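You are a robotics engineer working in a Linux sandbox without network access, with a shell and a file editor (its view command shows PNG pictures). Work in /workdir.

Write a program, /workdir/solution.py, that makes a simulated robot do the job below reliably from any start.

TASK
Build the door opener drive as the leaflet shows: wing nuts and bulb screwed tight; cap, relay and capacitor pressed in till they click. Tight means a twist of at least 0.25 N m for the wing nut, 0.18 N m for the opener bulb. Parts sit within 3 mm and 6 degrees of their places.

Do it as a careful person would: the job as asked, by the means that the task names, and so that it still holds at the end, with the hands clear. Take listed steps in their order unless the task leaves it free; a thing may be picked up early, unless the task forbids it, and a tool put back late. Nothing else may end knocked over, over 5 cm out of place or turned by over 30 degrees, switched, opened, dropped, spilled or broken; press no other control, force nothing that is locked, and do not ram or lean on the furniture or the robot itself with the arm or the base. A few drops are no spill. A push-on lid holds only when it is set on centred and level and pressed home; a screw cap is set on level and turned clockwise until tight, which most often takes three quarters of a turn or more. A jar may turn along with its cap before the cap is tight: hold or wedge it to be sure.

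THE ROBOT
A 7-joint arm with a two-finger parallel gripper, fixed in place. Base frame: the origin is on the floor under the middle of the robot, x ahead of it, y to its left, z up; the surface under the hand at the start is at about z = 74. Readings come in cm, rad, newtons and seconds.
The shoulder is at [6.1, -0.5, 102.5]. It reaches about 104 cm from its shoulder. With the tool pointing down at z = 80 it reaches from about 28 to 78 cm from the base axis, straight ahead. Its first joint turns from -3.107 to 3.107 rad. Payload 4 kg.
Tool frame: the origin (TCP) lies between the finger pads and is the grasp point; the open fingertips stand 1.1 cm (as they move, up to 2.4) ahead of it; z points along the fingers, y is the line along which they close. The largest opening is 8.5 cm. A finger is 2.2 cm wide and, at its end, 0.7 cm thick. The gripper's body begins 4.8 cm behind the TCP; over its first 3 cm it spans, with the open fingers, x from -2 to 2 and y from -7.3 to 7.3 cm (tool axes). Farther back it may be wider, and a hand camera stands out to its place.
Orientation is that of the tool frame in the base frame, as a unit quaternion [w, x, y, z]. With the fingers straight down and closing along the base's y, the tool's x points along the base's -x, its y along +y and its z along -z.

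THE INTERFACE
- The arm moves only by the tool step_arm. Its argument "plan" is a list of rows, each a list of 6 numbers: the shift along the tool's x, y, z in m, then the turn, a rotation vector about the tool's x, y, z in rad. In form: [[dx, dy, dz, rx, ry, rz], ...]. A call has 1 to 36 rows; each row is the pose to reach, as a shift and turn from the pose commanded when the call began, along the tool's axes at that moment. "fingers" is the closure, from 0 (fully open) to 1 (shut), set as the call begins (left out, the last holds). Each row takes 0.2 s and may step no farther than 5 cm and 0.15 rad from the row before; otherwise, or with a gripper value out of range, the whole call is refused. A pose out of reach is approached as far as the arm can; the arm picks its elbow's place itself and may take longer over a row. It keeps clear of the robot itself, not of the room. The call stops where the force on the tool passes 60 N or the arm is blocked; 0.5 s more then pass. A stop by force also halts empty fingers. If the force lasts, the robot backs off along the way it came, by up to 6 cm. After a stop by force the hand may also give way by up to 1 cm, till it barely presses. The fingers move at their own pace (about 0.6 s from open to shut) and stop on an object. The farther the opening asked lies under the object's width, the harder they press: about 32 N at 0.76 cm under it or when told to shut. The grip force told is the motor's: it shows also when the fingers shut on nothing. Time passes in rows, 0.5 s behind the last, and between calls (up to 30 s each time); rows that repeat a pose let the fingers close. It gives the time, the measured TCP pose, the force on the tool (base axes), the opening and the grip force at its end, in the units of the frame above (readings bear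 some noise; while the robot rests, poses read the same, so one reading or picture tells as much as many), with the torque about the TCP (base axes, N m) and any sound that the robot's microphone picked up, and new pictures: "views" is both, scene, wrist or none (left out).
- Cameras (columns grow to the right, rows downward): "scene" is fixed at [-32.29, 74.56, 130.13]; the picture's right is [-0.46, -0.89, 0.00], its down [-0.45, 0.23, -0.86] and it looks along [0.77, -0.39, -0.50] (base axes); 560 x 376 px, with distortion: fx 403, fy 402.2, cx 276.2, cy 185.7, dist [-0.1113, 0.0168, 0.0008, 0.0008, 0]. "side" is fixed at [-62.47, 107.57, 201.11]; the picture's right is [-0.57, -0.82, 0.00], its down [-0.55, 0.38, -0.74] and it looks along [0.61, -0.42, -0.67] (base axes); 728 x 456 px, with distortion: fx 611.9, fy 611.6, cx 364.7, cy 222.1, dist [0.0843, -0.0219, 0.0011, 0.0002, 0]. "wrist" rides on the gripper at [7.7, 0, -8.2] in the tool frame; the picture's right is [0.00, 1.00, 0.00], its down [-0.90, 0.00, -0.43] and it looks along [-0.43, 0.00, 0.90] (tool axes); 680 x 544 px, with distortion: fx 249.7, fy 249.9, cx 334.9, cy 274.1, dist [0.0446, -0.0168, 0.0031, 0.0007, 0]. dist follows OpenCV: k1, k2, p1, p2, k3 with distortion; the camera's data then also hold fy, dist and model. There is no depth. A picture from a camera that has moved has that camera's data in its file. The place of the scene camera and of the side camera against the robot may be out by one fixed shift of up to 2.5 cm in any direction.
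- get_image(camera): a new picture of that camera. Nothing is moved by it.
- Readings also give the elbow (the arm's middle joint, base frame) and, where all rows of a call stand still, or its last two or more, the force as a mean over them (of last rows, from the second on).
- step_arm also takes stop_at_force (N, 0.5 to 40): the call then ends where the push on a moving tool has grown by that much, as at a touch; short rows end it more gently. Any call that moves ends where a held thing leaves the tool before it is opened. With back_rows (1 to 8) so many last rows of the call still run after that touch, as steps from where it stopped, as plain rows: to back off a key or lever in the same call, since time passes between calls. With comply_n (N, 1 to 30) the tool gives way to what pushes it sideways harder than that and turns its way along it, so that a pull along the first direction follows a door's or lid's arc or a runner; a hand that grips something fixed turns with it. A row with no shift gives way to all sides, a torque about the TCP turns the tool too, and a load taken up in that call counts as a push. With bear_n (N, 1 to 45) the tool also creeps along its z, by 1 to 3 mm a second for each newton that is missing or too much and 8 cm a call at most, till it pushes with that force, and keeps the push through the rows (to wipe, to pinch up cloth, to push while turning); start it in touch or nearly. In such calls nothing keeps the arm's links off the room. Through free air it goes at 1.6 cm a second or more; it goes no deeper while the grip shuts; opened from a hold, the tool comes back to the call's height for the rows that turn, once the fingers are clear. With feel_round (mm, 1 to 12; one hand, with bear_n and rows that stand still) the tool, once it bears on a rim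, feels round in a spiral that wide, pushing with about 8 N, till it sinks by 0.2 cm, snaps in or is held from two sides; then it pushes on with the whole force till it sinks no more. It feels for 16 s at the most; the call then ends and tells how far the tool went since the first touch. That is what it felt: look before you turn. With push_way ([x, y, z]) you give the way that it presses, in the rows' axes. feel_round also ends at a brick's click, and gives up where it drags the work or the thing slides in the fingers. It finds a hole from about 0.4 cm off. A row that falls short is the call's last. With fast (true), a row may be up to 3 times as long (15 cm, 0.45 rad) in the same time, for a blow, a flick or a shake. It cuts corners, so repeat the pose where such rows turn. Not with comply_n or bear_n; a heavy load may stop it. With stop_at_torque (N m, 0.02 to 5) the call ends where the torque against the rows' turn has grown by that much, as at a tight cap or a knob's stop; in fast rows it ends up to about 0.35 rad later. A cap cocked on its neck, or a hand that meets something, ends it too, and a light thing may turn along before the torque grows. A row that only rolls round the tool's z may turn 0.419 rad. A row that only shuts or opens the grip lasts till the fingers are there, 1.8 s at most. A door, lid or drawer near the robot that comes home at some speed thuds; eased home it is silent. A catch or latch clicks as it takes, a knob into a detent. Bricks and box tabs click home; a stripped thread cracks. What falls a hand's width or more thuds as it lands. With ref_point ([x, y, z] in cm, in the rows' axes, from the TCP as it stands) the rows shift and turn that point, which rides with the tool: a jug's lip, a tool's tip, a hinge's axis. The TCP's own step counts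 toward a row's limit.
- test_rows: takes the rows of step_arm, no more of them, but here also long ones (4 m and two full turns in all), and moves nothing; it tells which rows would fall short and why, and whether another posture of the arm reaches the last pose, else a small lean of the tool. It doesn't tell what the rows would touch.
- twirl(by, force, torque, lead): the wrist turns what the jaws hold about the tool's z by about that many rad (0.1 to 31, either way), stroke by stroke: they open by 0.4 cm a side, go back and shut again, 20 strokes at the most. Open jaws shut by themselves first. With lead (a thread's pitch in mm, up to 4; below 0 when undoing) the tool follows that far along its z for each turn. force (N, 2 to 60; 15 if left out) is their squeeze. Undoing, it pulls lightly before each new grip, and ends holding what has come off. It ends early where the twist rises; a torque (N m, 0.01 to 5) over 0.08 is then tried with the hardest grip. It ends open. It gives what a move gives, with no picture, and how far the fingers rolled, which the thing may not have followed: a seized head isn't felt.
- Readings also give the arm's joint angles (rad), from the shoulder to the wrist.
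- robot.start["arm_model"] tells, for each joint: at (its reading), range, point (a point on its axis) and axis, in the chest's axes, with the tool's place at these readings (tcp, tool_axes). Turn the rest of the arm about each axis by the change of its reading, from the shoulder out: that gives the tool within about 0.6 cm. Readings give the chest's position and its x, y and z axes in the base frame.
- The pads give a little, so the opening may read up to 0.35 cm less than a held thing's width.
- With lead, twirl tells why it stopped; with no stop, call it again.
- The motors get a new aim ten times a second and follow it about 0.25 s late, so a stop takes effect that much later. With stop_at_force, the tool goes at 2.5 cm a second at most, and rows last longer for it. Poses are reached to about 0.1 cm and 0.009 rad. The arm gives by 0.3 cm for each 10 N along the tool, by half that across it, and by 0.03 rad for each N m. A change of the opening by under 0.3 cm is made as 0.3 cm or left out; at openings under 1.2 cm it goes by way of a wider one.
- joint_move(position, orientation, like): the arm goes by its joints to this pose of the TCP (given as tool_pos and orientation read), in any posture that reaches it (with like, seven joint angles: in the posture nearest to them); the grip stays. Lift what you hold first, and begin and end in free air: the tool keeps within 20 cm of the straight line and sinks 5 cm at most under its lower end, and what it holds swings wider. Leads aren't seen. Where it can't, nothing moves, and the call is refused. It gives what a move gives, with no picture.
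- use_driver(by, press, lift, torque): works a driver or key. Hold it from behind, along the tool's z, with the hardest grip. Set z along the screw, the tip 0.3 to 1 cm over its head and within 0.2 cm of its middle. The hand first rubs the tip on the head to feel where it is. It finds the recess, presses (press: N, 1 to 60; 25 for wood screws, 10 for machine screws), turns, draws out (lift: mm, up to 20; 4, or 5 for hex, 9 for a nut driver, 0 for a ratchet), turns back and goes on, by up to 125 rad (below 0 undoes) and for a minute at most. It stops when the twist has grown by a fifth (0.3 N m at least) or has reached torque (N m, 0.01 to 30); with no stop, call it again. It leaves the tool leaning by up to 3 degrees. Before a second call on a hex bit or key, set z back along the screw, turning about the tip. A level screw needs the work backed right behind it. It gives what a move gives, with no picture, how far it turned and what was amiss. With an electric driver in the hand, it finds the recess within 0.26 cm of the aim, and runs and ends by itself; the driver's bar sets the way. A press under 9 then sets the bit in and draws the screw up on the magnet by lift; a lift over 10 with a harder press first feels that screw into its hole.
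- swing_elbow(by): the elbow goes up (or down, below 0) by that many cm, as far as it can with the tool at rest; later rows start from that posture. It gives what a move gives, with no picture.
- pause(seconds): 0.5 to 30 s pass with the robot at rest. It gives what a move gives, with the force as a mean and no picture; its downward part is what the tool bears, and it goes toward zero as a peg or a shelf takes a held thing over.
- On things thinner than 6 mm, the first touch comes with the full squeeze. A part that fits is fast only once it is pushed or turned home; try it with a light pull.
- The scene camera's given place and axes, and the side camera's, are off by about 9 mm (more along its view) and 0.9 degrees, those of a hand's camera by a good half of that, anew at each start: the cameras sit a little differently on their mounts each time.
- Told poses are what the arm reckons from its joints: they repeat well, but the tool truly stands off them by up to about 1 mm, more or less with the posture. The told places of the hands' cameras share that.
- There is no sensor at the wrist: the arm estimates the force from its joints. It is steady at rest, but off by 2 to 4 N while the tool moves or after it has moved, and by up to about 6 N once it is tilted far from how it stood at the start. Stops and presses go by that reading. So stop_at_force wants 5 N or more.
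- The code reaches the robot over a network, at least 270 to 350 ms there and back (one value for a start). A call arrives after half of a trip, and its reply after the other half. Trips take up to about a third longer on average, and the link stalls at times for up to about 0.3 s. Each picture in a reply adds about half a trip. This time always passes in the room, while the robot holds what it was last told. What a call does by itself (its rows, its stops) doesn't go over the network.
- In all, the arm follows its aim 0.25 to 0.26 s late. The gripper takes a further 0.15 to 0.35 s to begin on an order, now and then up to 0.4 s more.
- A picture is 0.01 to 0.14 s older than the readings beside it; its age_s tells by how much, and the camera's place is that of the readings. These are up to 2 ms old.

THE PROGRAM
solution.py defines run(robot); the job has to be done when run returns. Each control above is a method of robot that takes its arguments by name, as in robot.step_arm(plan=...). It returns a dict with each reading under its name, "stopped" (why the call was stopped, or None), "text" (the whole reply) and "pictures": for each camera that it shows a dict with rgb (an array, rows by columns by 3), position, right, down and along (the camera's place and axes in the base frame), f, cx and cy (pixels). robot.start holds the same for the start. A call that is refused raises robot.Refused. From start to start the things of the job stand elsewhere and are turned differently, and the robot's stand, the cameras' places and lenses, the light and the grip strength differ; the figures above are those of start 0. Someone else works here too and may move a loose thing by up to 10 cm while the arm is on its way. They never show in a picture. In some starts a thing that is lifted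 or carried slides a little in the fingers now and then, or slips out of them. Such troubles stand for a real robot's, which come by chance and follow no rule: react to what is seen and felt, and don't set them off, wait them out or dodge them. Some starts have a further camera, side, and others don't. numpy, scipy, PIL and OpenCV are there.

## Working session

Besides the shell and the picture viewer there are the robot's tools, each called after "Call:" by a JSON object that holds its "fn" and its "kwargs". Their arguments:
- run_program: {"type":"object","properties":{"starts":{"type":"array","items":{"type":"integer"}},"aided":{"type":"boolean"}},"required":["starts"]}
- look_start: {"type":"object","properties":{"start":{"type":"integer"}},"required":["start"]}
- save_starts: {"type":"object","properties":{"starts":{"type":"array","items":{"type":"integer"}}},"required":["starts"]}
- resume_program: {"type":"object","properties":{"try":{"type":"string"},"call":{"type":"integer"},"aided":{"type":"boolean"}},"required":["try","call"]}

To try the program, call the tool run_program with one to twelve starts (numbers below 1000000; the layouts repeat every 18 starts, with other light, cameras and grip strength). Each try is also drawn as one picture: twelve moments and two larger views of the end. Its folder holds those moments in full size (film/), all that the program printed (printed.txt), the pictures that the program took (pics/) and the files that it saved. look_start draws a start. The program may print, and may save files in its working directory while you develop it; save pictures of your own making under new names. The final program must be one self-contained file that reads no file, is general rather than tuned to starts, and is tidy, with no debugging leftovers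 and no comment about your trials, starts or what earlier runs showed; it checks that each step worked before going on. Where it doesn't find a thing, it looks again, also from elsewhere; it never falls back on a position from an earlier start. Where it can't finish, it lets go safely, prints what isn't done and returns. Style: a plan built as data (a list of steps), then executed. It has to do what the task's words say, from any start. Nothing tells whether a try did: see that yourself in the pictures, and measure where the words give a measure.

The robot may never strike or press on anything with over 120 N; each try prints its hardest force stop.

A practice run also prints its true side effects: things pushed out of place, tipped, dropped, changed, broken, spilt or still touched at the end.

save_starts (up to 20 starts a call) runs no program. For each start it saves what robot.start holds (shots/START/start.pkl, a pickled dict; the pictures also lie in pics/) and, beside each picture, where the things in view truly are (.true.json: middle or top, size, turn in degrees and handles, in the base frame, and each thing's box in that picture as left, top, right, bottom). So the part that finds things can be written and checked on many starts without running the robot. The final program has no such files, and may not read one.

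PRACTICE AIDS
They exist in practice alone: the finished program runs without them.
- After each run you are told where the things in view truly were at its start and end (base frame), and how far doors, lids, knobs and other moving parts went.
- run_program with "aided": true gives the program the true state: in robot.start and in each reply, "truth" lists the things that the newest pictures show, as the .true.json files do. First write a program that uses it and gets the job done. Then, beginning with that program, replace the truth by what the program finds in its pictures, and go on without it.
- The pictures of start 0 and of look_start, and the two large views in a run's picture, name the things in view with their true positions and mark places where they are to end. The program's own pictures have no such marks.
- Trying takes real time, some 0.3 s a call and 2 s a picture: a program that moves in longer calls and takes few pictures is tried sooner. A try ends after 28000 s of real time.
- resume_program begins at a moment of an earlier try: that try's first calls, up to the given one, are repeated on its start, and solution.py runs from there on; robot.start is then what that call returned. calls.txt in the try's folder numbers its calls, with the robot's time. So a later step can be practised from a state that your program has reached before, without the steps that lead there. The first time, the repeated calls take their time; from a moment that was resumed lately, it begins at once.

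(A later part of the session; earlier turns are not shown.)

```bash
cd /workdir; cat src/a_geometry.py src/b_hand.py src/c_shape.py src/cc_kinds.py
```

```text
"""Builds the door opener drive in the order of its leaflet.

The wrist camera is calibrated on the chassis, and every thing is found by matching a model of its
shape and colours to the pictures. PLAN, at the end of the file, lists the steps; each one is
carried out, checked by sight and by feel, and tried again where the check fails.

Lengths are in cm, angles in rad, and poses are 4 x 4 matrices in the robot's base frame.
"""
import itertools
import re
from contextlib import suppress
from dataclasses import dataclass, replace
from functools import cache
from math import cos, pi, radians, sin
from operator import itemgetter

import cv2
import numpy as np
from numpy.linalg import inv, norm
from scipy.spatial import cKDTree
from scipy.spatial.transform import Rotation

TABLE_HEIGHT = 74.0
UP = np.array([0.0, 0.0, 1.0])
first = itemgetter(0)


class Setback(Exception):
    """A move or a check did not work out; the step may be tried again."""


# ---------------------------------------------------------------------------------------- geometry

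def unit(vectors):
    return vectors / np.maximum(norm(vectors, axis=-1, keepdims=True), 1e-12)


def wrap(angle, period=2 * pi):
    return (angle + period / 2) % period - period / 2


def pose(at=(0, 0, 0), turn=(0, 0, 0)):
    """The pose with the given origin and rotation vector."""
    result = np.eye(4)
    result[:3, :3] = cv2.Rodrigues(np.array(turn, float))[0]
    result[:3, 3] = at
    return result


def shift(x=0.0, y=0.0, z=0.0):
    return pose((x, y, z))


def about_x(angle):
    return pose(turn=(angle, 0, 0))


def about_y(angle):
    return pose(turn=(0, angle, 0))


def about_z(angle):
    return pose(turn=(0, 0, angle))


def frame(at, z_axis, y_hint):
    """The pose at a point whose z is given and whose y lies as near to the hint as it can."""
    z_axis = unit(np.array(z_axis, float))
    x_axis = unit(np.cross(y_hint, z_axis))
    result = np.eye(4)
    result[:3] = np.column_stack([x_axis, np.cross(z_axis, x_axis), z_axis, at])
    return result


def moved(place, points):
    return np.asarray(points, float) @ place[:3, :3].T + place[:3, 3]


def turn_of(place):
    return Rotation.from_matrix(place[:3, :3]).as_rotvec()


def yaw_of(place):
    return np.arctan2(place[1, 0], place[0, 0])


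def tilt_of(place):
    return np.arccos(np.clip(place[2, 2], -1, 1))


def heading(angle):
    return np.array([cos(angle), sin(angle), 0.0])


def distance(one, other):
    return norm(one[:3, 3] - other[:3, 3])


def spun_like(place, other, folds=0):
    """The pose spun about its z, freely or by whole folds of a turn, to come nearest to the other."""
    change = inv(place) @ other
    angle = np.arctan2(change[1, 0] - change[0, 1], change[0, 0] + change[1, 1])
    return place @ about_z(angle - wrap(angle, 2 * pi / folds) if folds else angle)


def circle(count):
    return np.arange(count) * 2 * pi / count


# ------------------------------------------------------------------------- the arm's and hand's build

SHOULDER = np.array([6.0, 0.0, 102.5])
UPPER_ARM, FOREARM, HAND_LENGTH = 42.08, 31.43, 30.95
LOWEST_JOINTS = np.array([-2.6, -2.15, -3.0, 0.3, -3.0, -2.0, -3.0])
HIGHEST_JOINTS = np.array([1.7, 2.15, 3.0, 2.48, 3.0, 2.0, 3.0])
SWIVELS = np.array([0.0, -0.4, 0.4, -0.8, 0.8, -1.2, 1.2])
FULL_OPENING = 8.5


def spins(axis, angles):
    """Rotation matrices about the y (1) or z (2) axis, one for each angle."""
    one, other = (axis + 1) % 3, (axis + 2) % 3
    result = np.zeros((len(angles), 3, 3))
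    result[:, axis, axis] = 1
    result[:, one, one] = result[:, other, other] = np.cos(angles)
    result[:, other, one] = np.sin(angles)
    result[:, one, other] = -np.sin(angles)
    return result


def tool_poses(joints):
    """The tool's pose for each row of joint angles."""
    q = np.atleast_2d(joints).T
    upper = spins(2, q[0]) @ spins(1, q[1])
    fore = upper @ spins(2, -q[2]) @ spins(1, q[3])
    hand = fore @ spins(2, -q[4]) @ spins(1, q[5]) @ spins(2, pi - q[6])
    result = np.tile(np.eye(4), (len(hand), 1, 1))
    result[:, :3, :3] = hand
    result[:, :3, 3] = (SHOULDER + UPPER_ARM * upper[:, :, 2] + FOREARM * fore[:, :, 2]
                        + HAND_LENGTH * hand[:, :, 2])
    return result


def wrist_of(tool):
    return tool[:3, 3] - HAND_LENGTH * tool[:3, 2] - SHOULDER


def postures(tool, swivels=SWIVELS):
    """The sets of joint angles that reach a pose: several elbow swivels, both wrist flips."""
    wrist = wrist_of(tool)
    bend = (wrist @ wrist - UPPER_ARM ** 2 - FOREARM ** 2) / (2 * UPPER_ARM * FOREARM)
    if abs(bend) > 1:
        return np.zeros((0, 7))
    q3 = np.array(swivels, float)
    q4 = np.full_like(q3, np.arccos(bend))
    ahead, aside = FOREARM * np.sin(q4) * np.cos(q3), -FOREARM * np.sin(q4) * np.sin(q3)
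    along = UPPER_ARM + FOREARM * bend
    span = np.hypot(ahead, along)
    dip = np.arccos(np.clip(wrist[2] / span, -1, 1))
    q2 = dip - np.arctan2(ahead, along)
    q1 = np.arctan2(wrist[1], wrist[0]) - np.arctan2(aside, span * np.sin(dip))
    fore = spins(2, q1) @ spins(1, q2) @ spins(2, -q3) @ spins(1, q4)
    rest = fore.transpose(0, 2, 1) @ tool[:3, :3]
    q5 = -np.arctan2(rest[:, 1, 2], rest[:, 0, 2])
    q6 = np.arccos(np.clip(rest[:, 2, 2], -1, 1))
    q7 = pi - np.arctan2(rest[:, 2, 1], -rest[:, 2, 0])
    found = wrap(np.vstack([np.column_stack([q1, q2, q3, q4, q5, q6, q7]),
                            np.column_stack([q1, q2, q3, q4, q5 + pi, -q6, q7 + pi])]))
    return found[((found > LOWEST_JOINTS) & (found < HIGHEST_JOINTS)).all(axis=1)]


def strain(joints):
    """How awkward each posture is: elbow swung out, wrist flipped or straight, joints near their ends."""
    q = np.atleast_2d(joints)
    spare = np.minimum(q - LOWEST_JOINTS, HIGHEST_JOINTS - q)
    return (0.8 * abs(q[:, 2]) + 0.3 * abs(q[:, 4]) + 4 * np.maximum(0.3 - spare, 0).sum(axis=1)
            + 3 * np.maximum(0.35 - abs(q[:, 5]), 0))


def within_reach(tool, reach=70.5):
    """The pose, drawn in level toward the shoulder if the arm would not reach it."""
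    wrist = wrist_of(tool)
    allowed = np.sqrt(max(reach ** 2 - wrist[2] ** 2, 0))
    return shift(*-unit(wrist[:2]) * max(norm(wrist[:2]) - allowed, 0)) @ tool


def fingertip(opening):
    """How far the fingertips stand ahead of the TCP."""
    return np.sqrt(5.6 ** 2 - (opening / 2 - 0.6) ** 2) - 3.147


def hand_boxes(opening):
    """Boxes (low corner, high corner) round the hand in the tool frame; the first six are fingers."""
    tip, half = fingertip(opening), opening / 2
    boxes = []
    for wide, thick, back, front in ((1.1, 0.75, 2.0, 0.0), (1.1, 1.45, 4.0, 2.0), (1.6, 3.1, 5.9, 4.0)):
        boxes.append([(-wide, half, tip - back), (wide, half + thick, tip - front)])
        boxes.append([(-wide, -half - thick, tip - back), (wide, -half, tip - front)])
    links = max(6.4, half + 3.1)
    boxes += [[(-2.0, 1.0, -4.8), (2.0, links, tip - 5.9)], [(-2.0, -links, -4.8), (2.0, -1.0, tip - 5.9)],
              [(-2.0, -links, -9.5), (2.0, links, -4.8)],
              [(-5.4, -3.3, -35.0), (5.4, 3.3, -8.0)], [(-3.3, -5.4, -35.0), (3.3, 5.4, -8.0)],
              [(5.0, -2.5, -12.0), (10.2, 2.5, -6.6)], [(0.0, -4.7, -21.0), (8.5, 4.7, -14.0)]]
    return np.array(boxes)


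def corners(boxes):
    picks = np.array(list(itertools.product((0, 1), repeat=3)))
    return boxes[:, picks, np.arange(3)]


def box_gaps(boxes, points):
    """For each box, its distance from the nearest point; below zero where a point is inside."""
    if not len(points):
        return np.full(len(boxes), np.inf)
    beyond = abs(points.T[None] - boxes.mean(axis=1)[:, :, None]) - np.diff(boxes, axis=1)[:, 0, :, None] / 2
    outside = np.sqrt((np.maximum(beyond, 0) ** 2).sum(axis=1))
    return (outside + np.minimum(beyond.max(axis=1), 0)).min(axis=1)


# ------------------------------------------------------------------------------------------ shapes

# The look of each material when it faces up, against the table's: brightness, warmth (red over blue)
# and greenness on a log scale, and the spread of each.
COLOURS = {
    "table": (0.0, -0.06, 0.01, 0.27, 0.17, 0.04),
    "wood": (0.25, 0.1, 0.075, 0.27, 0.13, 0.03),
    "bronze": (0.15, 0.58, 0.18, 0.35, 0.22, 0.06),
    "steel": (0.45, -0.45, 0.0, 0.45, 0.16, 0.05),
    "grey": (0.1, -0.55, 0.0, 0.35, 0.15, 0.05),
    "white": (0.8, -0.4, 0.02, 0.3, 0.13, 0.05),
    "paper": (0.65, -0.37, 0.01, 0.45, 0.13, 0.05),
    "black": (-0.42, -0.38, -0.02, 0.35, 0.2, 0.06),
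    "hole": (-0.7, 0.0, 0.0, 0.6, 0.6, 0.12),
    "red": (0.0, 0.56, -0.38, 0.35, 0.3, 0.12),
    "yellow": (0.35, 0.7, 0.38, 0.35, 0.3, 0.1),
    "green": (-0.05, -0.75, 0.42, 0.35, 0.25, 0.14),
    "blue": (0.1, -1.28, -0.12, 0.35, 0.27, 0.08),
}
SHADE = 0.7  # how much darker a face looks when it stands upright

# How much brighter than the table the uncoloured materials look when they face up.
TONES = {"white": 1.2, "steel": 0.7, "grey": 0.5, "black": -0.6, "hole": -0.61}


@dataclass
class Loft:
    """A skin over a stack of rings, with one material for each band between two rings."""
    rings: np.ndarray
    materials: list
    crisp: bool = True  # whether its edges are exact enough to be looked for in pictures

    def at(self, place):
        return replace(self, rings=moved(place, self.rings))


def lathe(materials, profile, sides=24, crisp=True):
    """A turned body. The profile lists (radius, height); a radius may be given for each side."""
    angles = circle(sides)
    rings = [np.column_stack([radius * np.cos(angles), radius * np.sin(angles), np.full(sides, z)])
             for radius, z in profile]
    names = materials.split()
    return Loft(np.array(rings), names * (len(rings) - 1) if len(names) == 1 else names, crisp)


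def hexagon(across, sides=24):
    """Radii that make a lathe's ring a hexagon with a flat toward y."""
    return across / 2 / np.cos(wrap(circle(sides) - pi / 2, pi / 3))


def prism(material, outline, low, high, crisp=True):
    """An upright prism over a counter-clockwise outline."""
    outline = np.array(outline, float)
    middle = np.tile(outline.mean(axis=0), (len(outline), 1))
    rings = [np.column_stack([ring, np.full(len(ring), z)])
             for ring, z in ((middle, low), (outline, low), (outline, high), (middle, high))]
    return Loft(np.array(rings), [material] * 3, crisp)


def block(material, x, y, z, crisp=True):
    """A box over the given ranges of x, y and z."""
    return prism(material, [(x[0], y[0]), (x[1], y[0]), (x[1], y[1]), (x[0], y[1])], *z, crisp)


def rounded(length, width, radius, steps=4):
    """The outline of a rectangle with round corners."""
    return [(sx * (length / 2 - radius) + radius * cos(angle), sy * (width / 2 - radius) + radius * sin(angle))
            for quarter, (sx, sy) in enumerate(((1, 1), (-1, 1), (-1, -1), (1, -1)))
            for angle in (quarter + np.linspace(0, 1, steps)) * pi / 2]


def wall(material, outline_at, profile):
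    """A wall round a floor plan; the profile lists (inset, height)."""
    rings = [[(x, y, z) for x, y in outline_at(inset)] for inset, z in profile]
    return Loft(np.array(rings), [material] * (len(rings) - 1))


def patch(materials, outline, x, y, z):
    """A label or a hole's mouth on a top face; the materials are the face's and the patch's."""
    rings = [[(x + size * u, y + size * v, z + 0.01) for u, v in outline] for size in (1.02, 1, 0)]
    return Loft(np.array(rings), materials.split())


def disc(radius):
    return [(radius * cos(angle), radius * sin(angle)) for angle in circle(20)]


class Shape:
    """A thing's surface, sampled into points on its faces and on its edges."""

    def __init__(self, *lofts, spacing=0.35):
        faces, edges, triangles = [], [], []
        for loft in lofts:
            rings, names = loft.rings, np.array(loft.materials)
            after = np.roll(rings, -1, axis=1)
            quads = np.stack([rings[:-1], after[:-1], after[1:], rings[1:]], axis=2)
            normals = unit(np.cross(quads[:, :, 2] - quads[:, :, 0], quads[:, :, 3] - quads[:, :, 1]))
            triangles += [quads[:, :, picks].reshape(-1, 3, 3) for picks in ([0, 1, 2], [0, 2, 3])]
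            for band, side in np.ndindex(quads.shape[:2]):
                points, area = self.spread(quads[band, side], spacing)
                faces += [(point, normals[band, side], share, names[band]) for point, share in zip(points, area)]
            if loft.crisp:
                edges += self.edges_of(rings, normals, names, spacing)
        self.points, self.normals, self.areas, materials = map(np.array, zip(*faces))
        self.colours = np.array([COLOURS[name] for name in materials], np.float32)
        self.edges = [np.array(column) for column in zip(*edges)]
        if edges:
            self.edges[3] = np.vectorize(TONES.get, otypes=[float])(self.edges[3], np.nan)
        triangles = np.vstack(triangles)
        self.triangles = triangles[norm(np.cross(*(triangles[:, 1:] - triangles[:, :1]).swapaxes(0, 1)), axis=1) > 1e-9]
        self.vertices = np.unique(self.triangles.reshape(-1, 3).round(3), axis=0)
        self.box = np.array([[self.vertices.min(axis=0), self.vertices.max(axis=0)]])
        self.middle = self.box[0].mean(axis=0)
        self.radius = norm(self.vertices - self.middle, axis=1).max()
        cloud = np.vstack([self.vertices, *self.edges[:1], self.points])
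        self.cloud = cloud[np.unique((cloud / spacing).round(), axis=0, return_index=True)[1]]

    @staticmethod
    def spread(quad, spacing):
        """Points spread evenly over a face, and the area that each stands for."""
        a, b, c, d = quad
        counts = [int(max(norm(p), norm(q)) / spacing / 1.3) + 1 for p, q in ((b - a, c - d), (d - a, c - b))]
        u, v = (grid.reshape(-1, 1) for grid in np.meshgrid(*((np.arange(n) + 0.5) / n for n in counts)))
        area = norm(np.cross((b - a) * (1 - v) + (c - d) * v, (d - a) * (1 - u) + (c - b) * u), axis=1)
        return (a + (b - a) * u) * (1 - v) + (d + (c - d) * u) * v, area / len(u)

    @staticmethod
    def edges_of(rings, normals, names, spacing):
        """Points on edges: place, run, the normals and materials to the left and right, and if it is a crease."""
        found = []
        for band, side in np.ndindex(normals.shape[:2]):
            neighbours = [(rings[band + 1, side], (band, side - 1), (band, side))]
            if band:
                neighbours.append((rings[band, (side + 1) % rings.shape[1]], (band, side), (band - 1, side)))
            for end, left, right in neighbours:
                run, flatness = end - rings[band, side], normals[left] @ normals[right]
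                border = names[left[0]] != names[right[0]]
                if norm(run) > 0.03 and (border or flatness < 0.9999):
                    count = int(norm(run) / spacing) + 1
                    found += [(end - run * (k + 0.5) / count, run / count, (normals[left], normals[right]),
                               (names[left[0]], names[right[0]]), border or flatness < 0.7) for k in range(count)]
        return found

    def hides(self, eye, points):
        """Which points lie behind this shape as seen from the eye (all in the shape's frame)."""
        rays, centre = points - eye, self.middle - eye
        hidden = norm(np.cross(unit(rays), centre), axis=1) < self.radius
        if hidden.any():
            a, b, c = (self.triangles - eye).swapaxes(0, 1)
            sides = np.stack([np.cross(b, c), np.cross(c, a), np.cross(a, b)])
            volume = (sides[0] * a).sum(axis=1)
            facing = volume < -1e-9
            near = rays[hidden].astype(np.float32)
            u, v, w = (sides[:, facing] / volume[facing, None]).astype(np.float32) @ near.T
            hidden[hidden] = ((u > 0) & (v > 0) & (w > 0) & (u + v + w > 1 + 0.08 / norm(near, axis=1))).any(axis=0)
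        return hidden


BOSS, STUDS = (-1.5, -1.8), ((-7.3, -1.8), (4.3, -1.8))
LAMP_SOCKET, CAPACITOR_CLIP, RELAY_SOCKET, GUIDES = (11.8, 4.5), (11.4, -5.2), (-12.2, -5.8), (0.0, 7.0)
ALONG_X = about_y(pi / 2)
WING = prism("steel", [(0.67, 0.4), (1.16, 0.4), (1.87, 1.17), (1.83, 1.93), (1.2, 1.93), (0.67, 1.03)],
             -0.19, 0.19).at(about_x(pi / 2))
TIP = lathe("steel", [(0.42, 10.6), (0.42, 11.78), (0.32, 11.9), (0, 11.9)], 12)
TEETH = [(radius * cos(tooth + side), radius * sin(tooth + side)) for tooth in circle(9)
         for radius, side in ((1.42, -0.24), (2.05, -0.03), (2.05, 0.03), (1.42, 0.24))]

SHAPES = {
    "chassis": Shape(
        wall("grey", lambda inset: rounded(33.0 - 2 * inset, 19.0 - 2 * inset, 0.83 - inset),
             [(0, 0), (0, 1.54), (0.28, 1.54), (0.28, 0.4)]),
        lathe("grey", [(1.67, 0.4), (1.67, 1.95), (1.03, 1.95), (1.03, 0.4)]).at(shift(*BOSS)),
        lathe("white white hole", [(1.9, 0.4), (1.9, 3.3), (1.33, 3.3), (1.33, 0.4)]).at(shift(*LAMP_SOCKET)),
        lathe("black", [(2.04, 0.4), (2.04, 2.4), (0, 2.4)]).at(shift(*CAPACITOR_CLIP)),
        block("black", (-1.72, 1.72), (-1.72, 1.72), (0.4, 1.6)).at(shift(*RELAY_SOCKET)),
        *(lathe("steel", [(0.64, 0.4), (0.64, 7.8), (0.37, 7.8), (0.37, 9.3), (0, 9.3)], 12).at(shift(*stud))
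          for stud in STUDS),
        *(block("black", (x - 0.47, x + 0.47), (6.42, 7.58), (0.4, 4.1)) for x in (-4.5, 4.5)),
        *(patch("grey white", rounded(3.03, 0.96, 0, 1), x, y, 0.4) for x, y in ((11.8, 1.7), (11.4, -2.2), (-12.2, -3.1))),
        patch("black white", rounded(2.03, 4.63, 0, 1), -12.37, 2.25, 7.1),
        block("grey", (2.44, 2.98), (1.35, 3.3), (0.4, 4.85)),
        block("black", (-14.0, -10.8), (-0.9, 5.4), (0.4, 7.1), crisp=False),
        lathe("hole", [(0, -16.0), (2.45, -16.0), (2.45, -8.8), (0, -8.8)], 12, False).at(shift(0, 2.25, 4.0) @ ALONG_X),
        lathe("hole", [(0.4, -8.8), (0.4, -4.3), (0.95, -4.3), (0.95, 1.3), (0.4, 1.3), (0.4, 2.4)], 8,
              False).at(shift(0, 2.25, 4.0) @ ALONG_X), spacing=0.6),
    "jig": Shape(block("wood", (-5.05, 9.45), (-2.2, 2.2), (0, 0.6)), block("wood", (-9.45, -5.05), (-2.2, 2.2), (0, 2.5)),
                 patch("wood hole", disc(1.35), -7.25, 0, 2.5),
                 *(block("wood", (x - 0.5, x + 0.5), (-0.6, 0.6), (0.6, 3.6)) for x in (-1.05, 7.95)), spacing=0.55),
    "stand": Shape(block("wood", (-2.5, 2.5), (-2.5, 2.5), (0, 4.5)), patch("wood hole", disc(0.75), 0, 0, 4.5),
                   spacing=0.55),
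    "rest": Shape(*(block("wood", (x - 0.5, x + 0.5), (-2.6, 2.6), (0, 0.9)) for x in (-3.4, 3.4)),
                  block("wood", (-2.9, 2.9), (-0.5, 0.5), (0, 0.4)), spacing=0.55),
    "floor": Shape(block("grey", (-16.2, 16.2), (-9.2, 9.2), (0, 0.4), crisp=False), spacing=0.7),
    "table": Shape(block("table", (-70, 70), (0, 75), (-0.05, 0)), spacing=3),
    "leaflet": Shape(block("paper", (-21.3, 21.3), (0, 31.6), (-0.1, 0)).at(about_x(radians(57))),
                     prism("paper", [(0, 0), (0, 19.5), (-26.2, 17.3)], -21.5, 21.5, False).at(ALONG_X), spacing=1.2),
    "bearing": Shape(lathe("bronze bronze bronze bronze bronze hole", [
        (0.7, 0), (0.98, 0), (0.98, 1.22), (1.37, 1.22), (1.37, 2.05), (0.7, 2.05), (0.7, 0)])),
    "shaft": Shape(lathe("steel", [(0, 0), (hexagon(1.1, 12), 0), (hexagon(1.1, 12), 10.6), (0, 10.6)], 12), TIP),
    "shoulder": Shape(lathe("steel", [(hexagon(1.1, 12), 10.55), (hexagon(1.1, 12), 10.6), (0, 10.6)], 12),
                      replace(TIP, crisp=False), spacing=0.1),
    "gear": Shape(lathe("white", [(0.6, 0), (3.1, 0), (3.1, 1.95), (1.2, 1.95)], crisp=False),
                  lathe("white white hole", [(1.28, 1.95), (1.28, 3.13), (hexagon(1.16), 3.13), (hexagon(1.16), 0)]),
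                  spacing=0.4),
    "spacer": Shape(lathe("black black black hole", [(0.7, 0), (1.1, 0), (1.1, 1.14), (0.7, 1.14), (0.7, 0)])),
    "bridge": Shape(prism("steel", rounded(14.54, 3.56, 0.78), 0, 0.72),
                    *(patch("steel hole", disc(radius), x, 0, 0.72) for radius, x in ((1.04, 0), (0.45, -5.8), (0.45, 5.8))),
                    spacing=0.5),
    "nut": Shape(lathe("steel steel steel hole", [(0.42, 0), (0.85, 0), (0.89, 0.87), (0.42, 0.87), (0.42, 0)], 16),
                 WING, WING.at(about_z(pi)), spacing=0.28),
    "sprocket": Shape(prism("black", TEETH, 0, 0.45),
                      lathe("black black hole", [(1.19, 0.45), (1.19, 1.57), (hexagon(1.18), 1.57), (hexagon(1.18), 0.45)])),
    "cap": Shape(lathe("hole red red red red", [(0.45, 1.1), (0.45, 0), (0.88, 0), (0.88, 1.38), (0.72, 1.55), (0, 1.55)]), spacing=0.3),
    "board": Shape(block("green", (-4.49, 4.49), (-0.08, 0.08), (0, 5.78)),
                   block("white", (-2.99, 2.99), (-0.53, 0.53), (5.6, 6.97)),
                   block("black", (-3.6, -1.4), (-1.35, -0.08), (1.2, 3.3)),
                   block("black", (-0.4, 2.1), (-0.3, -0.08), (3.5, 4.6), crisp=False),
                   block("red", (1.4, 3.3), (-0.98, -0.08), (0.9, 2.2)), spacing=0.45),
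    "bulb": Shape(lathe("grey " * 3 + "white " * 8, [
        (0, 0), (0.75, 0), (1.28, 0.2), (1.3, 2.4), (1.5, 3.33), (2.09, 4.93), (2.24, 5.63), (2.3, 6.33),
        (2.15, 7.03), (1.72, 7.73), (0.9, 8.27), (0, 8.4)]), spacing=0.45),
    "capacitor": Shape(lathe("steel steel yellow steel white black", [
        (0, 0), (1.69, 0), (1.69, 3.0), (1.69, 5.37), (1.69, 6.2), (1.48, 6.2), (0, 6.2)]), spacing=0.4),
    "relay": Shape(block("blue", (-1.38, 1.38), (-1.38, 1.38), (0, 2.95))),
}


# ------------------------------------------------------------------------------- the kinds of things

# How far a first guess may be off, as shifts along and turns about x, y and z.
FLAT = (1, 1, 0, 0, 0, 0.2)  # for a thing that stands on the table
SLID = (1, 1, 0, 0, 0, 0.02)  # for one whose turn is known better than its place
LEVEL = (1, 1, 0.5, 0.01, 0.01, 0.2)  # for one that stands on something else
LOOSE = (1, 1, 0.5, 0.15, 0.15, 0.2)  # for one that may lean on something
UNSURE = (1, 1, 1, 0.02, 0.02, 0.2)  # for one that is seen before the camera is calibrated
STANDING = (0.15, 0.15, 0.05, 0.02, 0.02, 0)  # for one that stands in a hole, about its foot
SEATED = (0.05, 0.05, 0.1, 0.02, 0.02, 0.1)  # for one that has been set in
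IN_HAND = (0.15, 0.03, 0.1, 0.01, 0.03, 0.02)  # for one in the fingers, in the tool's axes
BALL_IN_HAND = (0.15, 0.03, 0.1, 0.04, 0.04, 0.04)  # for one that the fingers do not set straight


def tipped(*degrees):
    """For each tilt about a thing's x, the direction in the thing that then points up."""
    return tuple((0.0, sin(radians(tilt)), cos(radians(tilt))) for tilt in degrees)


@dataclass(frozen=True)
class Grip:
    """A place on a thing's z axis where the pads may hold it."""
    width: float
    height: float
    depth: float  # how far the fingertips should pass that place
    sides: int = 24  # the number of directions in which the jaws may close there
    turned: tuple = (0, 0, 0)  # takes the thing's y to the first of them
    slide: float = 0.7  # how far the pads' middles may be off the place


@dataclass
class Kind:
    """How a kind of thing is found and held."""
    material: str  # the colour that gives it away
    size: float  # of a blob of that colour
    height: float  # of that blob
    rests: tuple  # the directions in it that may point up, the usual one first
    grips: tuple = ()  # the first is the one to fit it with
    folds: int = 0  # how many ways it fits in a turn about its z; 0 if it is round
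    yaws: int = 24  # how many ways of facing are tried in a full turn
    spread: tuple = FLAT

    def facings(self, up):
        """The turns about the vertical that look different."""
        if abs(up[2]) < 0.999:
            return circle(self.yaws)
        return circle(self.yaws)[:self.yaws // self.folds if self.folds else 1]


ACROSS, ENDWISE = (0, 0, pi / 2), (pi / 2, 0, 0)

KINDS = {
    "jig": Kind("wood", 7, 0.8, tipped(0), folds=1, yaws=48),
    "stand": Kind("wood", 5, 4.5, tipped(0), folds=4),
    "shaft": Kind("steel", 3, 1.0, tipped(90), (Grip(1.14, 9.6, 1.1, 6),), 6, 48),
    "bridge": Kind("steel", 5, 1.3, tipped(0), (Grip(3.56, 0.4, 0.75, 2),), 2, 48, LEVEL),
    "board": Kind("green", 7, 1.5, ((-0.088, 0.992, -0.092), *tipped(-80, 65, 0)),
                  (Grip(6.05, 6.55, 0.4, 2, ACROSS, 1.05), Grip(6.97, 3.485, 0.4, 2, ENDWISE)), 1, 24, LOOSE),
    "gear": Kind("white", 6, 2.0, tipped(0, 90, 180), (Grip(2.58, 2.75, 0.55), Grip(6.3, 1.0, 0.7)), 6, 36),
    "bulb": Kind("white", 4.5, 2.6, tipped(80), (Grip(4.5, 6.1, 1.1), Grip(4.5, 6.1, 1.1, 2, (0.4, 0, 0)))),
    "capacitor": Kind("yellow", 3, 2.6, tipped(90, 0, 180), (Grip(3.4, 4.5, 1.1), Grip(6.2, 3.1, 0.9, 2, ENDWISE))),
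    "relay": Kind("blue", 3, 2.4, tipped(0), (Grip(2.78, 2.1, 0.8, 4),), 4),
    "cap": Kind("red", 2, 1.3, tipped(0, 90, 180), (Grip(1.76, 1.0, 0.55),)),
    "bearing": Kind("bronze", 2.7, 1.8, tipped(0, 72, 180), (Grip(2.72, 1.75, 0.36), Grip(2.72, 1.6, 0.7))),
    "sprocket": Kind("black", 3.5, 0.8, tipped(0, 128, 180), (Grip(2.4, 1.2, 0.5), Grip(4.0, 0.25, 0.5)), 3, 36),
    "spacer": Kind("black", 2.2, 1.0, tipped(0, 90), (Grip(2.2, 0.75, 0.53),)),
    "nut": Kind("steel", 2.2, 1.0, tipped(0, 108),
                (Grip(0.39, 1.55, 0.45, 2), Grip(3.7, 1.5, 0.7, 2, ACROSS), Grip(1.78, 0.5, 0.3, 2)), 2),
}
```

```bash
cd /workdir; cat src/d_view.py src/e_search.py
```

```text
# ---------------------------------------------------------------------------------------- pictures

@dataclass(eq=False)
class Thing:
    """A shape somewhere in the room."""
    kind: str
    place: np.ndarray
    views: tuple = ()  # those in which it was found

    @property
    def shape(self):
        return SHAPES[self.kind]

    @property
    def middle(self):
        return moved(self.place, self.shape.middle)

    def carried(self, move):
        return replace(self, place=move @ self.place)

    def turned(self, angle):
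        """The thing turned about the vertical through its middle."""
        return self.carried(shift(*self.middle) @ about_z(angle) @ shift(*-self.middle))


def hand_outline(opening):
    """The hand as its own camera sees it."""
    key = f"hand {opening:.1f}"
    if key not in SHAPES:
        half, tip = opening / 2, fingertip(opening)
        links = [[(-1.6, low, -9.0), (1.6, high, tip - 4.2)] for low, high in ((half, 9.0), (-9.0, -half))]
        boxes = [*hand_boxes(opening)[:6], *np.array(links), np.array([(-3.5, -6, -9.0), (3.5, 6, -6.0)])]
        SHAPES[key] = Shape(*(block("black", *box.T, crisp=False) for box in boxes), spacing=9)
    return key


class View:
    """One picture, with its camera's pose and what has been worked out from it."""

    def __init__(self, picture, mount=np.eye(4), hand=None):
        self.told = frame(picture["position"], picture["along"], picture["down"])
        self.camera = self.told @ mount
        self.focal = np.array([picture["f"], picture.get("fy", picture["f"])])
        self.centre = np.array([picture["cx"], picture["cy"]])
        self.bend = np.array(picture.get("dist", np.zeros(5)), float)
        self.image = cv2.GaussianBlur(np.asarray(picture["rgb"], np.float32), (0, 0), 0.7)
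        self.hand = hand
        red, green, blue = np.moveaxis(np.log(self.image + 8), -1, 0)
        self.colours = np.dstack([(red + green + blue) / 3, red - blue, green - (red + blue) / 2])

    @property
    def eye(self):
        return self.camera[:3, 3]

    def project(self, points):
        """Pixels of points; those far outside the lens's field come out far outside the picture."""
        x, y, z = np.moveaxis((points - self.eye) @ self.camera[:3, :3], -1, 0)
        z = np.maximum(z, 0.45 * np.hypot(x, y) + 1e-6)
        x, y = x / z, y / z
        k1, k2, p1, p2 = self.bend[:4]
        square = x * x + y * y
        scale = 1 + k1 * square + k2 * square ** 2
        return self.centre + self.focal * np.stack([x * scale + 2 * p1 * x * y + p2 * (square + 2 * x * x),
                                                    y * scale + 2 * p2 * x * y + p1 * (square + 2 * y * y)], -1)

    def sees(self, points, blockers=()):
        """Which points are in the picture and hidden neither by the hand nor by the given things."""
        pixels = self.project(points)
        seen = ((pixels > 4) & (pixels < np.array(self.image.shape[1::-1]) - 5)).all(axis=1)
        for thing in (*([self.hand] if self.hand else []), *blockers):
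            if seen.any():
                back = inv(thing.place)
                seen[seen] = ~thing.shape.hides(moved(back, self.eye), moved(back, points[seen]))
        return seen

    @staticmethod
    def sample(image, pixels):
        flat = pixels.reshape(-1, pixels.shape[-2], 2).astype(np.float32)
        values = cv2.remap(image, flat, None, cv2.INTER_LINEAR, borderMode=cv2.BORDER_REPLICATE)
        return values.reshape(pixels.shape[:-1] + image.shape[2:])

    def outline(self, thing, blockers=()):
        """The thing's visible edge points; for each its length and normal in the picture, and whether
        the picture should get brighter (1) or darker (-1) along that normal."""
        points, runs, normals, tones, crease = thing.shape.edges
        facing = np.einsum("nsk,nk->ns", normals, moved(inv(thing.place), self.eye) - points) > 0
        self.drawn = drawn = np.flatnonzero(facing.any(axis=1) & (crease | ~facing.all(axis=1)))
        self.drawn = drawn = drawn[self.sees(moved(thing.place, points[drawn]), (thing, *blockers))]
        spots = moved(thing.place, points[drawn])
        run = self.project(moved(thing.place, points[drawn] + runs[drawn])) - self.project(spots)
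        lit = tones[drawn] + 0.7 * (np.maximum(normals[drawn] @ thing.place[2, :3], 0) - 1)
        rise = np.diff(np.where(facing[drawn], lit, np.where(tones[drawn] == TONES["hole"], -0.6, 0)))[:, 0]
        return spots, norm(run, axis=1), unit(run)[:, ::-1] * (-1, 1), (rise > 0.45) * 1 - (rise < -0.45)

    def surface(self, thing, blockers=(), count=120):
        """Points spread evenly over the thing's picture, the colours to expect there, and its area in pixels."""
        shape = thing.shape
        sight = moved(inv(thing.place), self.eye) - shape.points
        areas = np.cumsum(np.maximum((shape.normals * sight).sum(axis=1), 0) * shape.areas / norm(sight, axis=1) ** 3)
        picks = np.searchsorted(areas, (np.arange(count) + 0.5) / count * areas[-1])
        picks = picks[self.sees(moved(thing.place, shape.points[picks]), (thing, *blockers))]
        colours = shape.colours[picks]
        colours[:, 0] += SHADE * (np.maximum(shape.normals[picks] @ thing.place[2, :3], 0) - 1)
        return moved(thing.place, shape.points[picks]), colours, areas[-1] * self.focal.prod() * len(picks) / count

    def onto(self, slab):
        """Which pixels look onto the top of a level slab, were nothing in the way."""
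        height, width = self.image.shape[:2]
        coarse = np.dstack(np.meshgrid(np.arange(3.5, width, 8), np.arange(3.5, height, 8)))
        rays = cv2.undistortPoints(((coarse - self.centre) / self.focal).reshape(-1, 1, 2), np.eye(3), self.bend)
        camera = inv(slab.place) @ self.camera
        rays = np.column_stack([rays[:, 0], np.ones(len(rays))]) @ camera[:3, :3].T
        spots = camera[:2, 3] + rays[:, :2] * camera[2, 3] / np.maximum(-rays[:, 2:], 1e-3)
        beyond = (abs(spots - slab.shape.middle[:2]) - np.ptp(slab.shape.vertices[:, :2], axis=0) / 2).max(axis=1)
        return cv2.resize(np.clip(beyond, -4, 4).reshape(coarse.shape[:2]), (width, height)) < -0.2

    def cover(self, things, slab=None):
        """A picture that is 1 but for where the things, the hand or the picture's border are, or the slab is not."""
        free = np.zeros(self.image.shape[:2], np.uint8)
        free[3:-3, 3:-3] = self.onto(slab)[3:-3, 3:-3] if slab else 1
        for thing in (*([self.hand] if self.hand else []), *things):
            for triangle in self.project(moved(thing.place, thing.shape.triangles)).round().astype(np.int32):
                cv2.fillConvexPoly(free, triangle, 0)
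        return cv2.erode(free, np.ones((3, 3))).astype(np.float32)

    def edge_offsets(self, pixels, normals, signs, reach):
        """How far along its normal the nearest strong edge lies from each pixel, and how strong it is."""
        steps = np.arange(-round(2 * reach) - 2, round(2 * reach) + 3) / 2
        along = pixels[:, None] + normals[:, None] * steps[:, None]
        aside = normals[:, None, ::-1] * (-1, 1)
        profile = sum(self.sample(self.image, along + aside * k) for k in (-1, 0, 1)) / 3
        change = profile[:, 2:] - profile[:, :-2]
        slope = norm(change, axis=2) * (change.sum(axis=2) * signs[:, None] >= 0)
        left, middle, right = slope[:, :-2], slope[:, 1:-1], slope[:, 2:]
        peaks = np.where((middle >= left) & (middle > right), middle, 0)
        best = (np.sqrt(peaks) * np.exp(-0.8 * (steps[2:-2] / reach) ** 2)).argmax(axis=1)
        left, middle, right, strength = (values[np.arange(len(best)), best] for values in (left, middle, right, peaks))
        return steps[2:-2][best] + 0.25 * (left - right) / np.minimum(left - 2 * middle + right, -1e-6), strength

    def pull(self, points, normals):
        """How each point's pixel moves along its normal per cm that the point moves."""
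        base = self.project(points)
        return np.column_stack([((self.project(points + 0.01 * axis) - base) * normals).sum(axis=1) / 0.01
                                for axis in np.eye(3)])


def edge_equations(view, thing, blockers, reach):
    """Per visible edge point: its place, its pull, the offset of the pictured edge, and a weight."""
    points, lengths, normals, signs = view.outline(thing, blockers)
    if not len(points):
        return points, points, lengths, lengths
    offsets, strength = view.edge_offsets(view.project(points), normals, signs, reach)
    weights = np.minimum(lengths / 5, 1) * strength ** 2 / (strength ** 2 + 8 ** 2)
    return points, view.pull(points, normals), offsets, weights


def twist_columns(axes, points, pulls):
    """How the offsets change with a small shift and turn along and about the given axes."""
    pulls = pulls @ axes[:3, :3]
    return np.hstack([pulls, np.cross(moved(inv(axes), points), pulls)])


def robust_step(columns, offsets, weights, spread, so_far, reach):
    """The change that best explains the offsets, heedless of outliers, given each unknown's spread."""
    scaled = columns * spread
    prior = np.divide(so_far, spread, out=np.zeros(len(spread)), where=spread > 0)
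    step = np.zeros(len(spread))
    for scale in (reach, reach / 2, reach / 3, reach / 4):
        trust = weights / (1 + ((offsets - scaled @ step) / max(scale, 0.4)) ** 2) / max(scale, 0.6) ** 2
        step = np.linalg.solve(scaled.T * trust @ scaled + np.eye(len(step)), scaled.T * trust @ offsets - prior)
    return step * spread


def refine(thing, views, spread, axes=None, blockers=(), reaches=(4, 3, 2, 1.5)):
    """The thing moved so that its edges lie on the pictured ones.

    The spread tells how far it may be expected to shift along and turn about the axes, which are
    the base frame's, through the thing's middle, unless others are given.
    """
    axes = shift(*thing.middle) if axes is None else axes
    start, total = thing.place, np.zeros(6)
    for reach in reaches:
        points, pulls, offsets, weights = map(np.concatenate, zip(
            *(edge_equations(view, thing, blockers, reach) for view in views)))
        total += robust_step(twist_columns(axes, points, pulls), offsets, weights, np.array(spread, float), total, reach)
        thing = replace(thing, place=axes @ pose(total[:3], total[3:]) @ inv(axes) @ start)
    return thing


def calibrate(chassis, views, reaches=(16, 12, 9, 6, 16, 12, 9, 6, 9, 6, 4, 3, 2, 1.5, 1.5, 1.5)):
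    """Fits the chassis's pose and the wrist camera's seat on its mount together; returns both."""
    spread = np.array([3, 3, 0, 0, 0, 0.1, 0.5, 0.5, 0.7, 0.012, 0.012, 0.012])
    start, total = chassis.place, np.zeros(12)
    for reach in reaches:
        rows = []
        for view in views:
            points, pulls, offsets, weights = edge_equations(view, chassis, (), reach)
            rows.append((np.hstack([twist_columns(start, points, pulls), -twist_columns(view.camera, points, pulls)]),
                         offsets, weights))
        total += robust_step(*map(np.concatenate, zip(*rows)), spread, total, reach)
        chassis, mount = replace(chassis, place=start @ pose(total[:3], total[3:6])), pose(total[6:9], total[9:])
        for view in views:
            view.camera = view.told @ mount
    return chassis, mount


# ------------------------------------------------------------------------------------------ finding

def likeness(colours, expected):
    """From 0 to 1: how much more the colours look like the expected ones than like the table's or any."""
    table = np.array(COLOURS["table"], np.float32)
    own = (((colours - expected[..., :3]) / expected[..., 3:]) ** 2).sum(axis=-1)
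    other = np.minimum((((colours - table[:3]) / table[3:]) ** 2).sum(axis=-1), 12)
    return 0.5 + 0.5 * np.tanh((other - own) / 4)


def resting(kind, up):
    """The pose of a thing that has this direction up, its middle over the origin and its lowest point at zero."""
    shape, turn = SHAPES[kind], inv(frame((0, 0, 0), up, np.cross(up, (1, 0, 0))))
    x, y, _ = moved(turn, shape.middle)
    return shift(-x, -y, -moved(turn, shape.vertices)[:, 2].min()) @ turn


def square(reach, step):
    """Level offsets on a square grid."""
    ticks = np.arange(-round(reach / step), round(reach / step) + 1) * step
    return np.array([(x, y, 0) for x in ticks for y in ticks])


def level_grid(place, x, y, cell=0.5):
    """Points that cover the given ranges of x and y in a frame, in rows and columns."""
    xs, ys = np.meshgrid(np.arange(*x, cell), np.arange(*y, cell))
    return moved(place, np.dstack([xs, ys, 0 * xs]))


def best_views(views, point, blockers=(), count=3):
    """The views that show the space round a point best."""
    probes = point + square(1.5, 1.5)
    worth = [view.sees(probes, blockers).mean() ** 3 * unit(view.eye - point)[2] / norm(view.eye - point) ** 2
             for view in views]
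    return [views[k] for k in np.argsort(worth)[::-1][:count] if worth[k] > 0.12 * max(worth)]


def colour_match(thing, layers, offsets):
    """For each offset of the thing: how well its colours fill its picture and end at its outline.

    The layers map views to their colours with, as a fourth channel, the pixels that count.
    """
    sums = np.zeros((2, 2, len(offsets))) + [[[0], [1e-3]]]
    for view, layer in layers.items():
        points, colours, area = view.surface(thing)
        if len(points) < 10:
            continue
        pixels = view.project(points)
        hull = cv2.convexHull(view.project(moved(thing.place, thing.shape.vertices)).astype(np.float32))[:, 0]
        hull = np.vstack([hull, hull[:1]])
        along = np.concatenate([[0], np.cumsum(norm(np.diff(hull, axis=0), axis=1))])
        ring = np.column_stack([np.interp(circle(40) / 2 / pi * along[-1], along, axis) for axis in hull.T])
        ring += unit(np.roll(ring, -1, axis=0) - np.roll(ring, 1, axis=0))[:, ::-1] * (1, -1) * (2 + 0.06 * area ** 0.5)
        nearest = norm(ring[:, None] - pixels, axis=2).argmin(axis=1)
        slides = (view.project(thing.middle + offsets) - view.project(thing.middle))[:, None]
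        for k, (spots, expected) in enumerate(((pixels, colours), (ring, colours[nearest]))):
            samples = view.sample(layer, spots + slides)
            weights = samples[..., 3] * area / len(spots)
            sums[k] += (weights * likeness(samples[..., :3], expected)).sum(axis=1), 0.9 * weights.sum(axis=1) + 0.1 * area
    inside, outside = sums[:, 0] / sums[:, 1]
    return inside - 0.7 * outside


def edge_match(thing, views, blockers=()):
    """From 0 to 1: how much of the thing's outline lies on edges in the pictures."""
    found, total = 0.0, 20.0
    for view in views:
        points, lengths, normals, signs = view.outline(thing, blockers)
        if len(points):
            offsets, strength = view.edge_offsets(view.project(points), normals, signs, 1.5)
            found += lengths @ (np.exp(-offsets ** 2 / 1.5) * strength / (strength + 4))
            total += lengths.sum()
    return found / total


def is_there(thing, view, blockers=()):
    """Whether the picture has the thing's colours and something of its outline where it is thought to be."""
    points, colours, _ = view.surface(thing, blockers)
    return (len(points) > 0 and likeness(view.sample(view.colours, view.project(points)), colours).mean() > 0.4
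            and edge_match(thing, [view], blockers) > 0.2)


def in_hand_as_seen(thing, view, pads):
    """A held thing fitted to the view. It may have slid or turned between the pads, whose pose is given."""
    spread, fits = BALL_IN_HAND if thing.kind == "bulb" else IN_HAND, []
    for x, z, pitch in itertools.product((0, -0.5, 0.5), (0, -0.5, 0.5, 1.0), (0, -0.15, 0.15)):
        guess = thing.carried(pads @ pose((x, 0, z), (0, pitch, 0)) @ inv(pads))
        seen = refine(guess, [view], spread, pads, reaches=(7, 5, 3, 2, 1.5))
        fits.append((edge_match(seen, [view]) - 0.06 * any((x, z)) - 0.06 * bool(pitch), seen))
    return max(fits, key=first)[1]


def best_nearby(guess, layers, offsets):
    scores = colour_match(guess, layers, offsets)
    return scores.max(), guess.carried(shift(*offsets[scores.argmax()]))


def settle(guesses, layers, blockers, reach, tries=3):
    """The best fit that can be had from the guesses by moving them within reach and turning them a little."""
    traits, fits = KINDS[guesses[0].kind], []
    scored = sorted((best_nearby(guess, layers, square(reach, reach / 4)) for guess in guesses), key=first, reverse=True)
    for score, thing in scored[:tries]:
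        if score < scored[0][0] - 0.15:
            break
        for fineness in (2, 4):
            step = reach / 4 / fineness
            turned = (thing.turned(turn / traits.yaws / fineness) for turn in (0, -2 * pi, 2 * pi))
            _, thing = max((best_nearby(guess, layers, square(2 * step, step)) for guess in turned), key=first)
        thing = refine(thing, layers, traits.spread, blockers=blockers)
        usual = thing.place[2, :3] @ traits.rests[0] > 0.95
        merit = (colour_match(thing, layers, np.zeros((1, 3)))[0] + edge_match(thing, layers, blockers)) / 2
        fits.append((merit - 0.05 * (not usual), replace(thing, views=tuple(layers))))
    return max(fits, key=first)


def best_spin(thing, views, blockers):
    """The thing spun about its own z to match best; colours alone tell little about a hexagon."""
    spun = (replace(thing, place=thing.place @ about_z(spin)) for spin in circle(72)[:72 // KINDS[thing.kind].folds])
    return max(spun, key=lambda guess: edge_match(guess, views, blockers))


def shaft_as_seen(shaft, view, blockers):
    """The upright shaft with its lean fitted to the view, and its spin told by the rim of its hexagon."""
    shaft, spins = refine(shaft, [view], STANDING, shaft.place, blockers), circle(12) / 6
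    rims = (refine(Thing("shoulder", shaft.place @ about_z(spin)), [view], (0.1, 0.1, 0.02, 0, 0, 0), reaches=(3, 2, 1.5))
            for spin in spins)
    matches = np.array([edge_match(rim, [view]) for rim in rims])
    return replace(shaft, place=shaft.place @ about_z(np.angle(matches @ np.exp(6j * spins)) / 6))


def lying_at(kind, ground):
    """The ways in which a kind of thing may rest over a point."""
    traits = KINDS[kind]
    return [Thing(kind, shift(*ground) @ about_z(yaw) @ resting(kind, up))
            for up in traits.rests for yaw in traits.facings(up)]


def likely_spots(material, size, grid, layers, count):
    """The places on a level grid where a blob of that material and size stands out most."""
    total, weight = np.zeros((2, *grid.shape[:2]), np.float32)
    for view, layer in layers.items():
        samples = view.sample(layer, view.project(grid))
        worth = samples[..., 3] * (30 / norm(grid - view.eye, axis=2)) ** 4
        total += worth * likeness(samples[..., :3], np.array(COLOURS[material], np.float32))
        weight += worth
    sigma = size / 3 / norm(grid[0, 1] - grid[0, 0])
    evidence = total / (weight + 0.02)
    response = cv2.GaussianBlur(evidence, (0, 0), sigma) - cv2.GaussianBlur(evidence, (0, 0), 2.5 * sigma)
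    spots = []
    for _ in range(count):
        cell = np.unravel_index(response.argmax(), response.shape)
        spots.append((response[cell], grid[cell]))
        response[norm(grid - grid[cell], axis=2) < max(size, 2.5)] = -1
    return spots


def search(kind, layers, others, grid, count=4):
    """The best match for a kind of thing resting somewhere on a level grid, with its merit."""
    traits, fits = KINDS[kind], [(0, None)]
    spots = likely_spots(traits.material, traits.size, grid + traits.height * UP, layers, count)
    for response, spot in spots:
        near = best_views(list(layers), spot, others)
        if near and response > max(0.02, spots[0][0] * max(fit[0] for fit in fits)):
            guesses = lying_at(kind, spot - traits.height * UP)
            fits.append(settle(guesses, {view: layers[view] for view in near}, others, 0.4 + 0.45 * SHAPES[kind].radius))
    return max(fits, key=first)


def band(x, y, width):
    """Four rectangles that line the rectangle from the origin to (+-x, +-y), inside it if the width is negative."""
    return [((-x, x), (y, y + width)), ((-x, x), (-y, -y - width)), ((x, x + width), (-y, y)), ((-x, -x - width), (-y, y))]


# The big things stand out as cool rectangles beside warm ones, the table top being the warm colour.
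PATTERNS = {
    "chassis": (band(16.5, 9.5, -5), band(16.5, 9.5, 3)),
    "table": ([((-70, 70), (-3, 0)), ((-74, -70), (0, 40)), ((70, 74), (0, 40))],
              [((-70, 70), (0, 3)), ((-70, -66), (0, 40)), ((66, 70), (0, 40))]),
    "leaflet": ([((-21, 21), (0, 3))], [((-21, 21), (-2.5, 0)), ((-25, -21), (-1, 2)), ((21, 25), (-1, 2))]),
}


def pattern_scores(kind, views, blockers, grid, yaws):
    """How strongly a kind's pattern shows at each yaw (against the grid's rows) and cell of a level grid."""
    moments, cell = np.zeros(grid.shape, np.float32), norm(grid[0, 1] - grid[0, 0])
    for view in views:
        warmth, seen = np.moveaxis(view.sample(np.dstack([view.colours[..., 1], view.cover(blockers)]), view.project(grid)), -1, 0)
        moments += (seen * (40 / norm(grid - view.eye, axis=2)) ** 4)[..., None] * warmth[..., None] ** np.arange(3)
    moments /= moments[..., :1] + 1e-4
    half = int(abs(np.vstack(PATTERNS[kind])).max() * 1.2 / cell)
    scores = []
    for yaw in yaws:
        shares, means, spreads = [], [], []
        for rectangles in PATTERNS[kind]:
            kernel = np.zeros((2 * half + 1, 2 * half + 1), np.float32)
            for (x0, x1), (y0, y1) in rectangles:
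                outline = moved(about_z(yaw), [(x0, y0, 0), (x1, y0, 0), (x1, y1, 0), (x0, y1, 0)])[:, :2] / cell + half
                cv2.fillConvexPoly(kernel, outline.round().astype(np.int32), 1)
            share, total, squares = cv2.split(cv2.filter2D(moments, -1, kernel / kernel.sum(), borderType=cv2.BORDER_CONSTANT))
            shares.append(np.maximum(share, 1e-3))
            means.append(total / shares[-1])
            spreads.append(np.maximum(squares / shares[-1] - means[-1] ** 2, 0))
        scores.append((means[1] - means[0]) / np.sqrt(sum(spreads) + 0.01) * np.minimum(*shares))
    return np.array(scores)


def best_cell(scores, grid, yaws):
    turn, row, column = np.unravel_index(scores.argmax(), scores.shape)
    return frame(grid[row, column], UP, grid[1, 0] - grid[0, 0]) @ about_z(yaws[turn])
```

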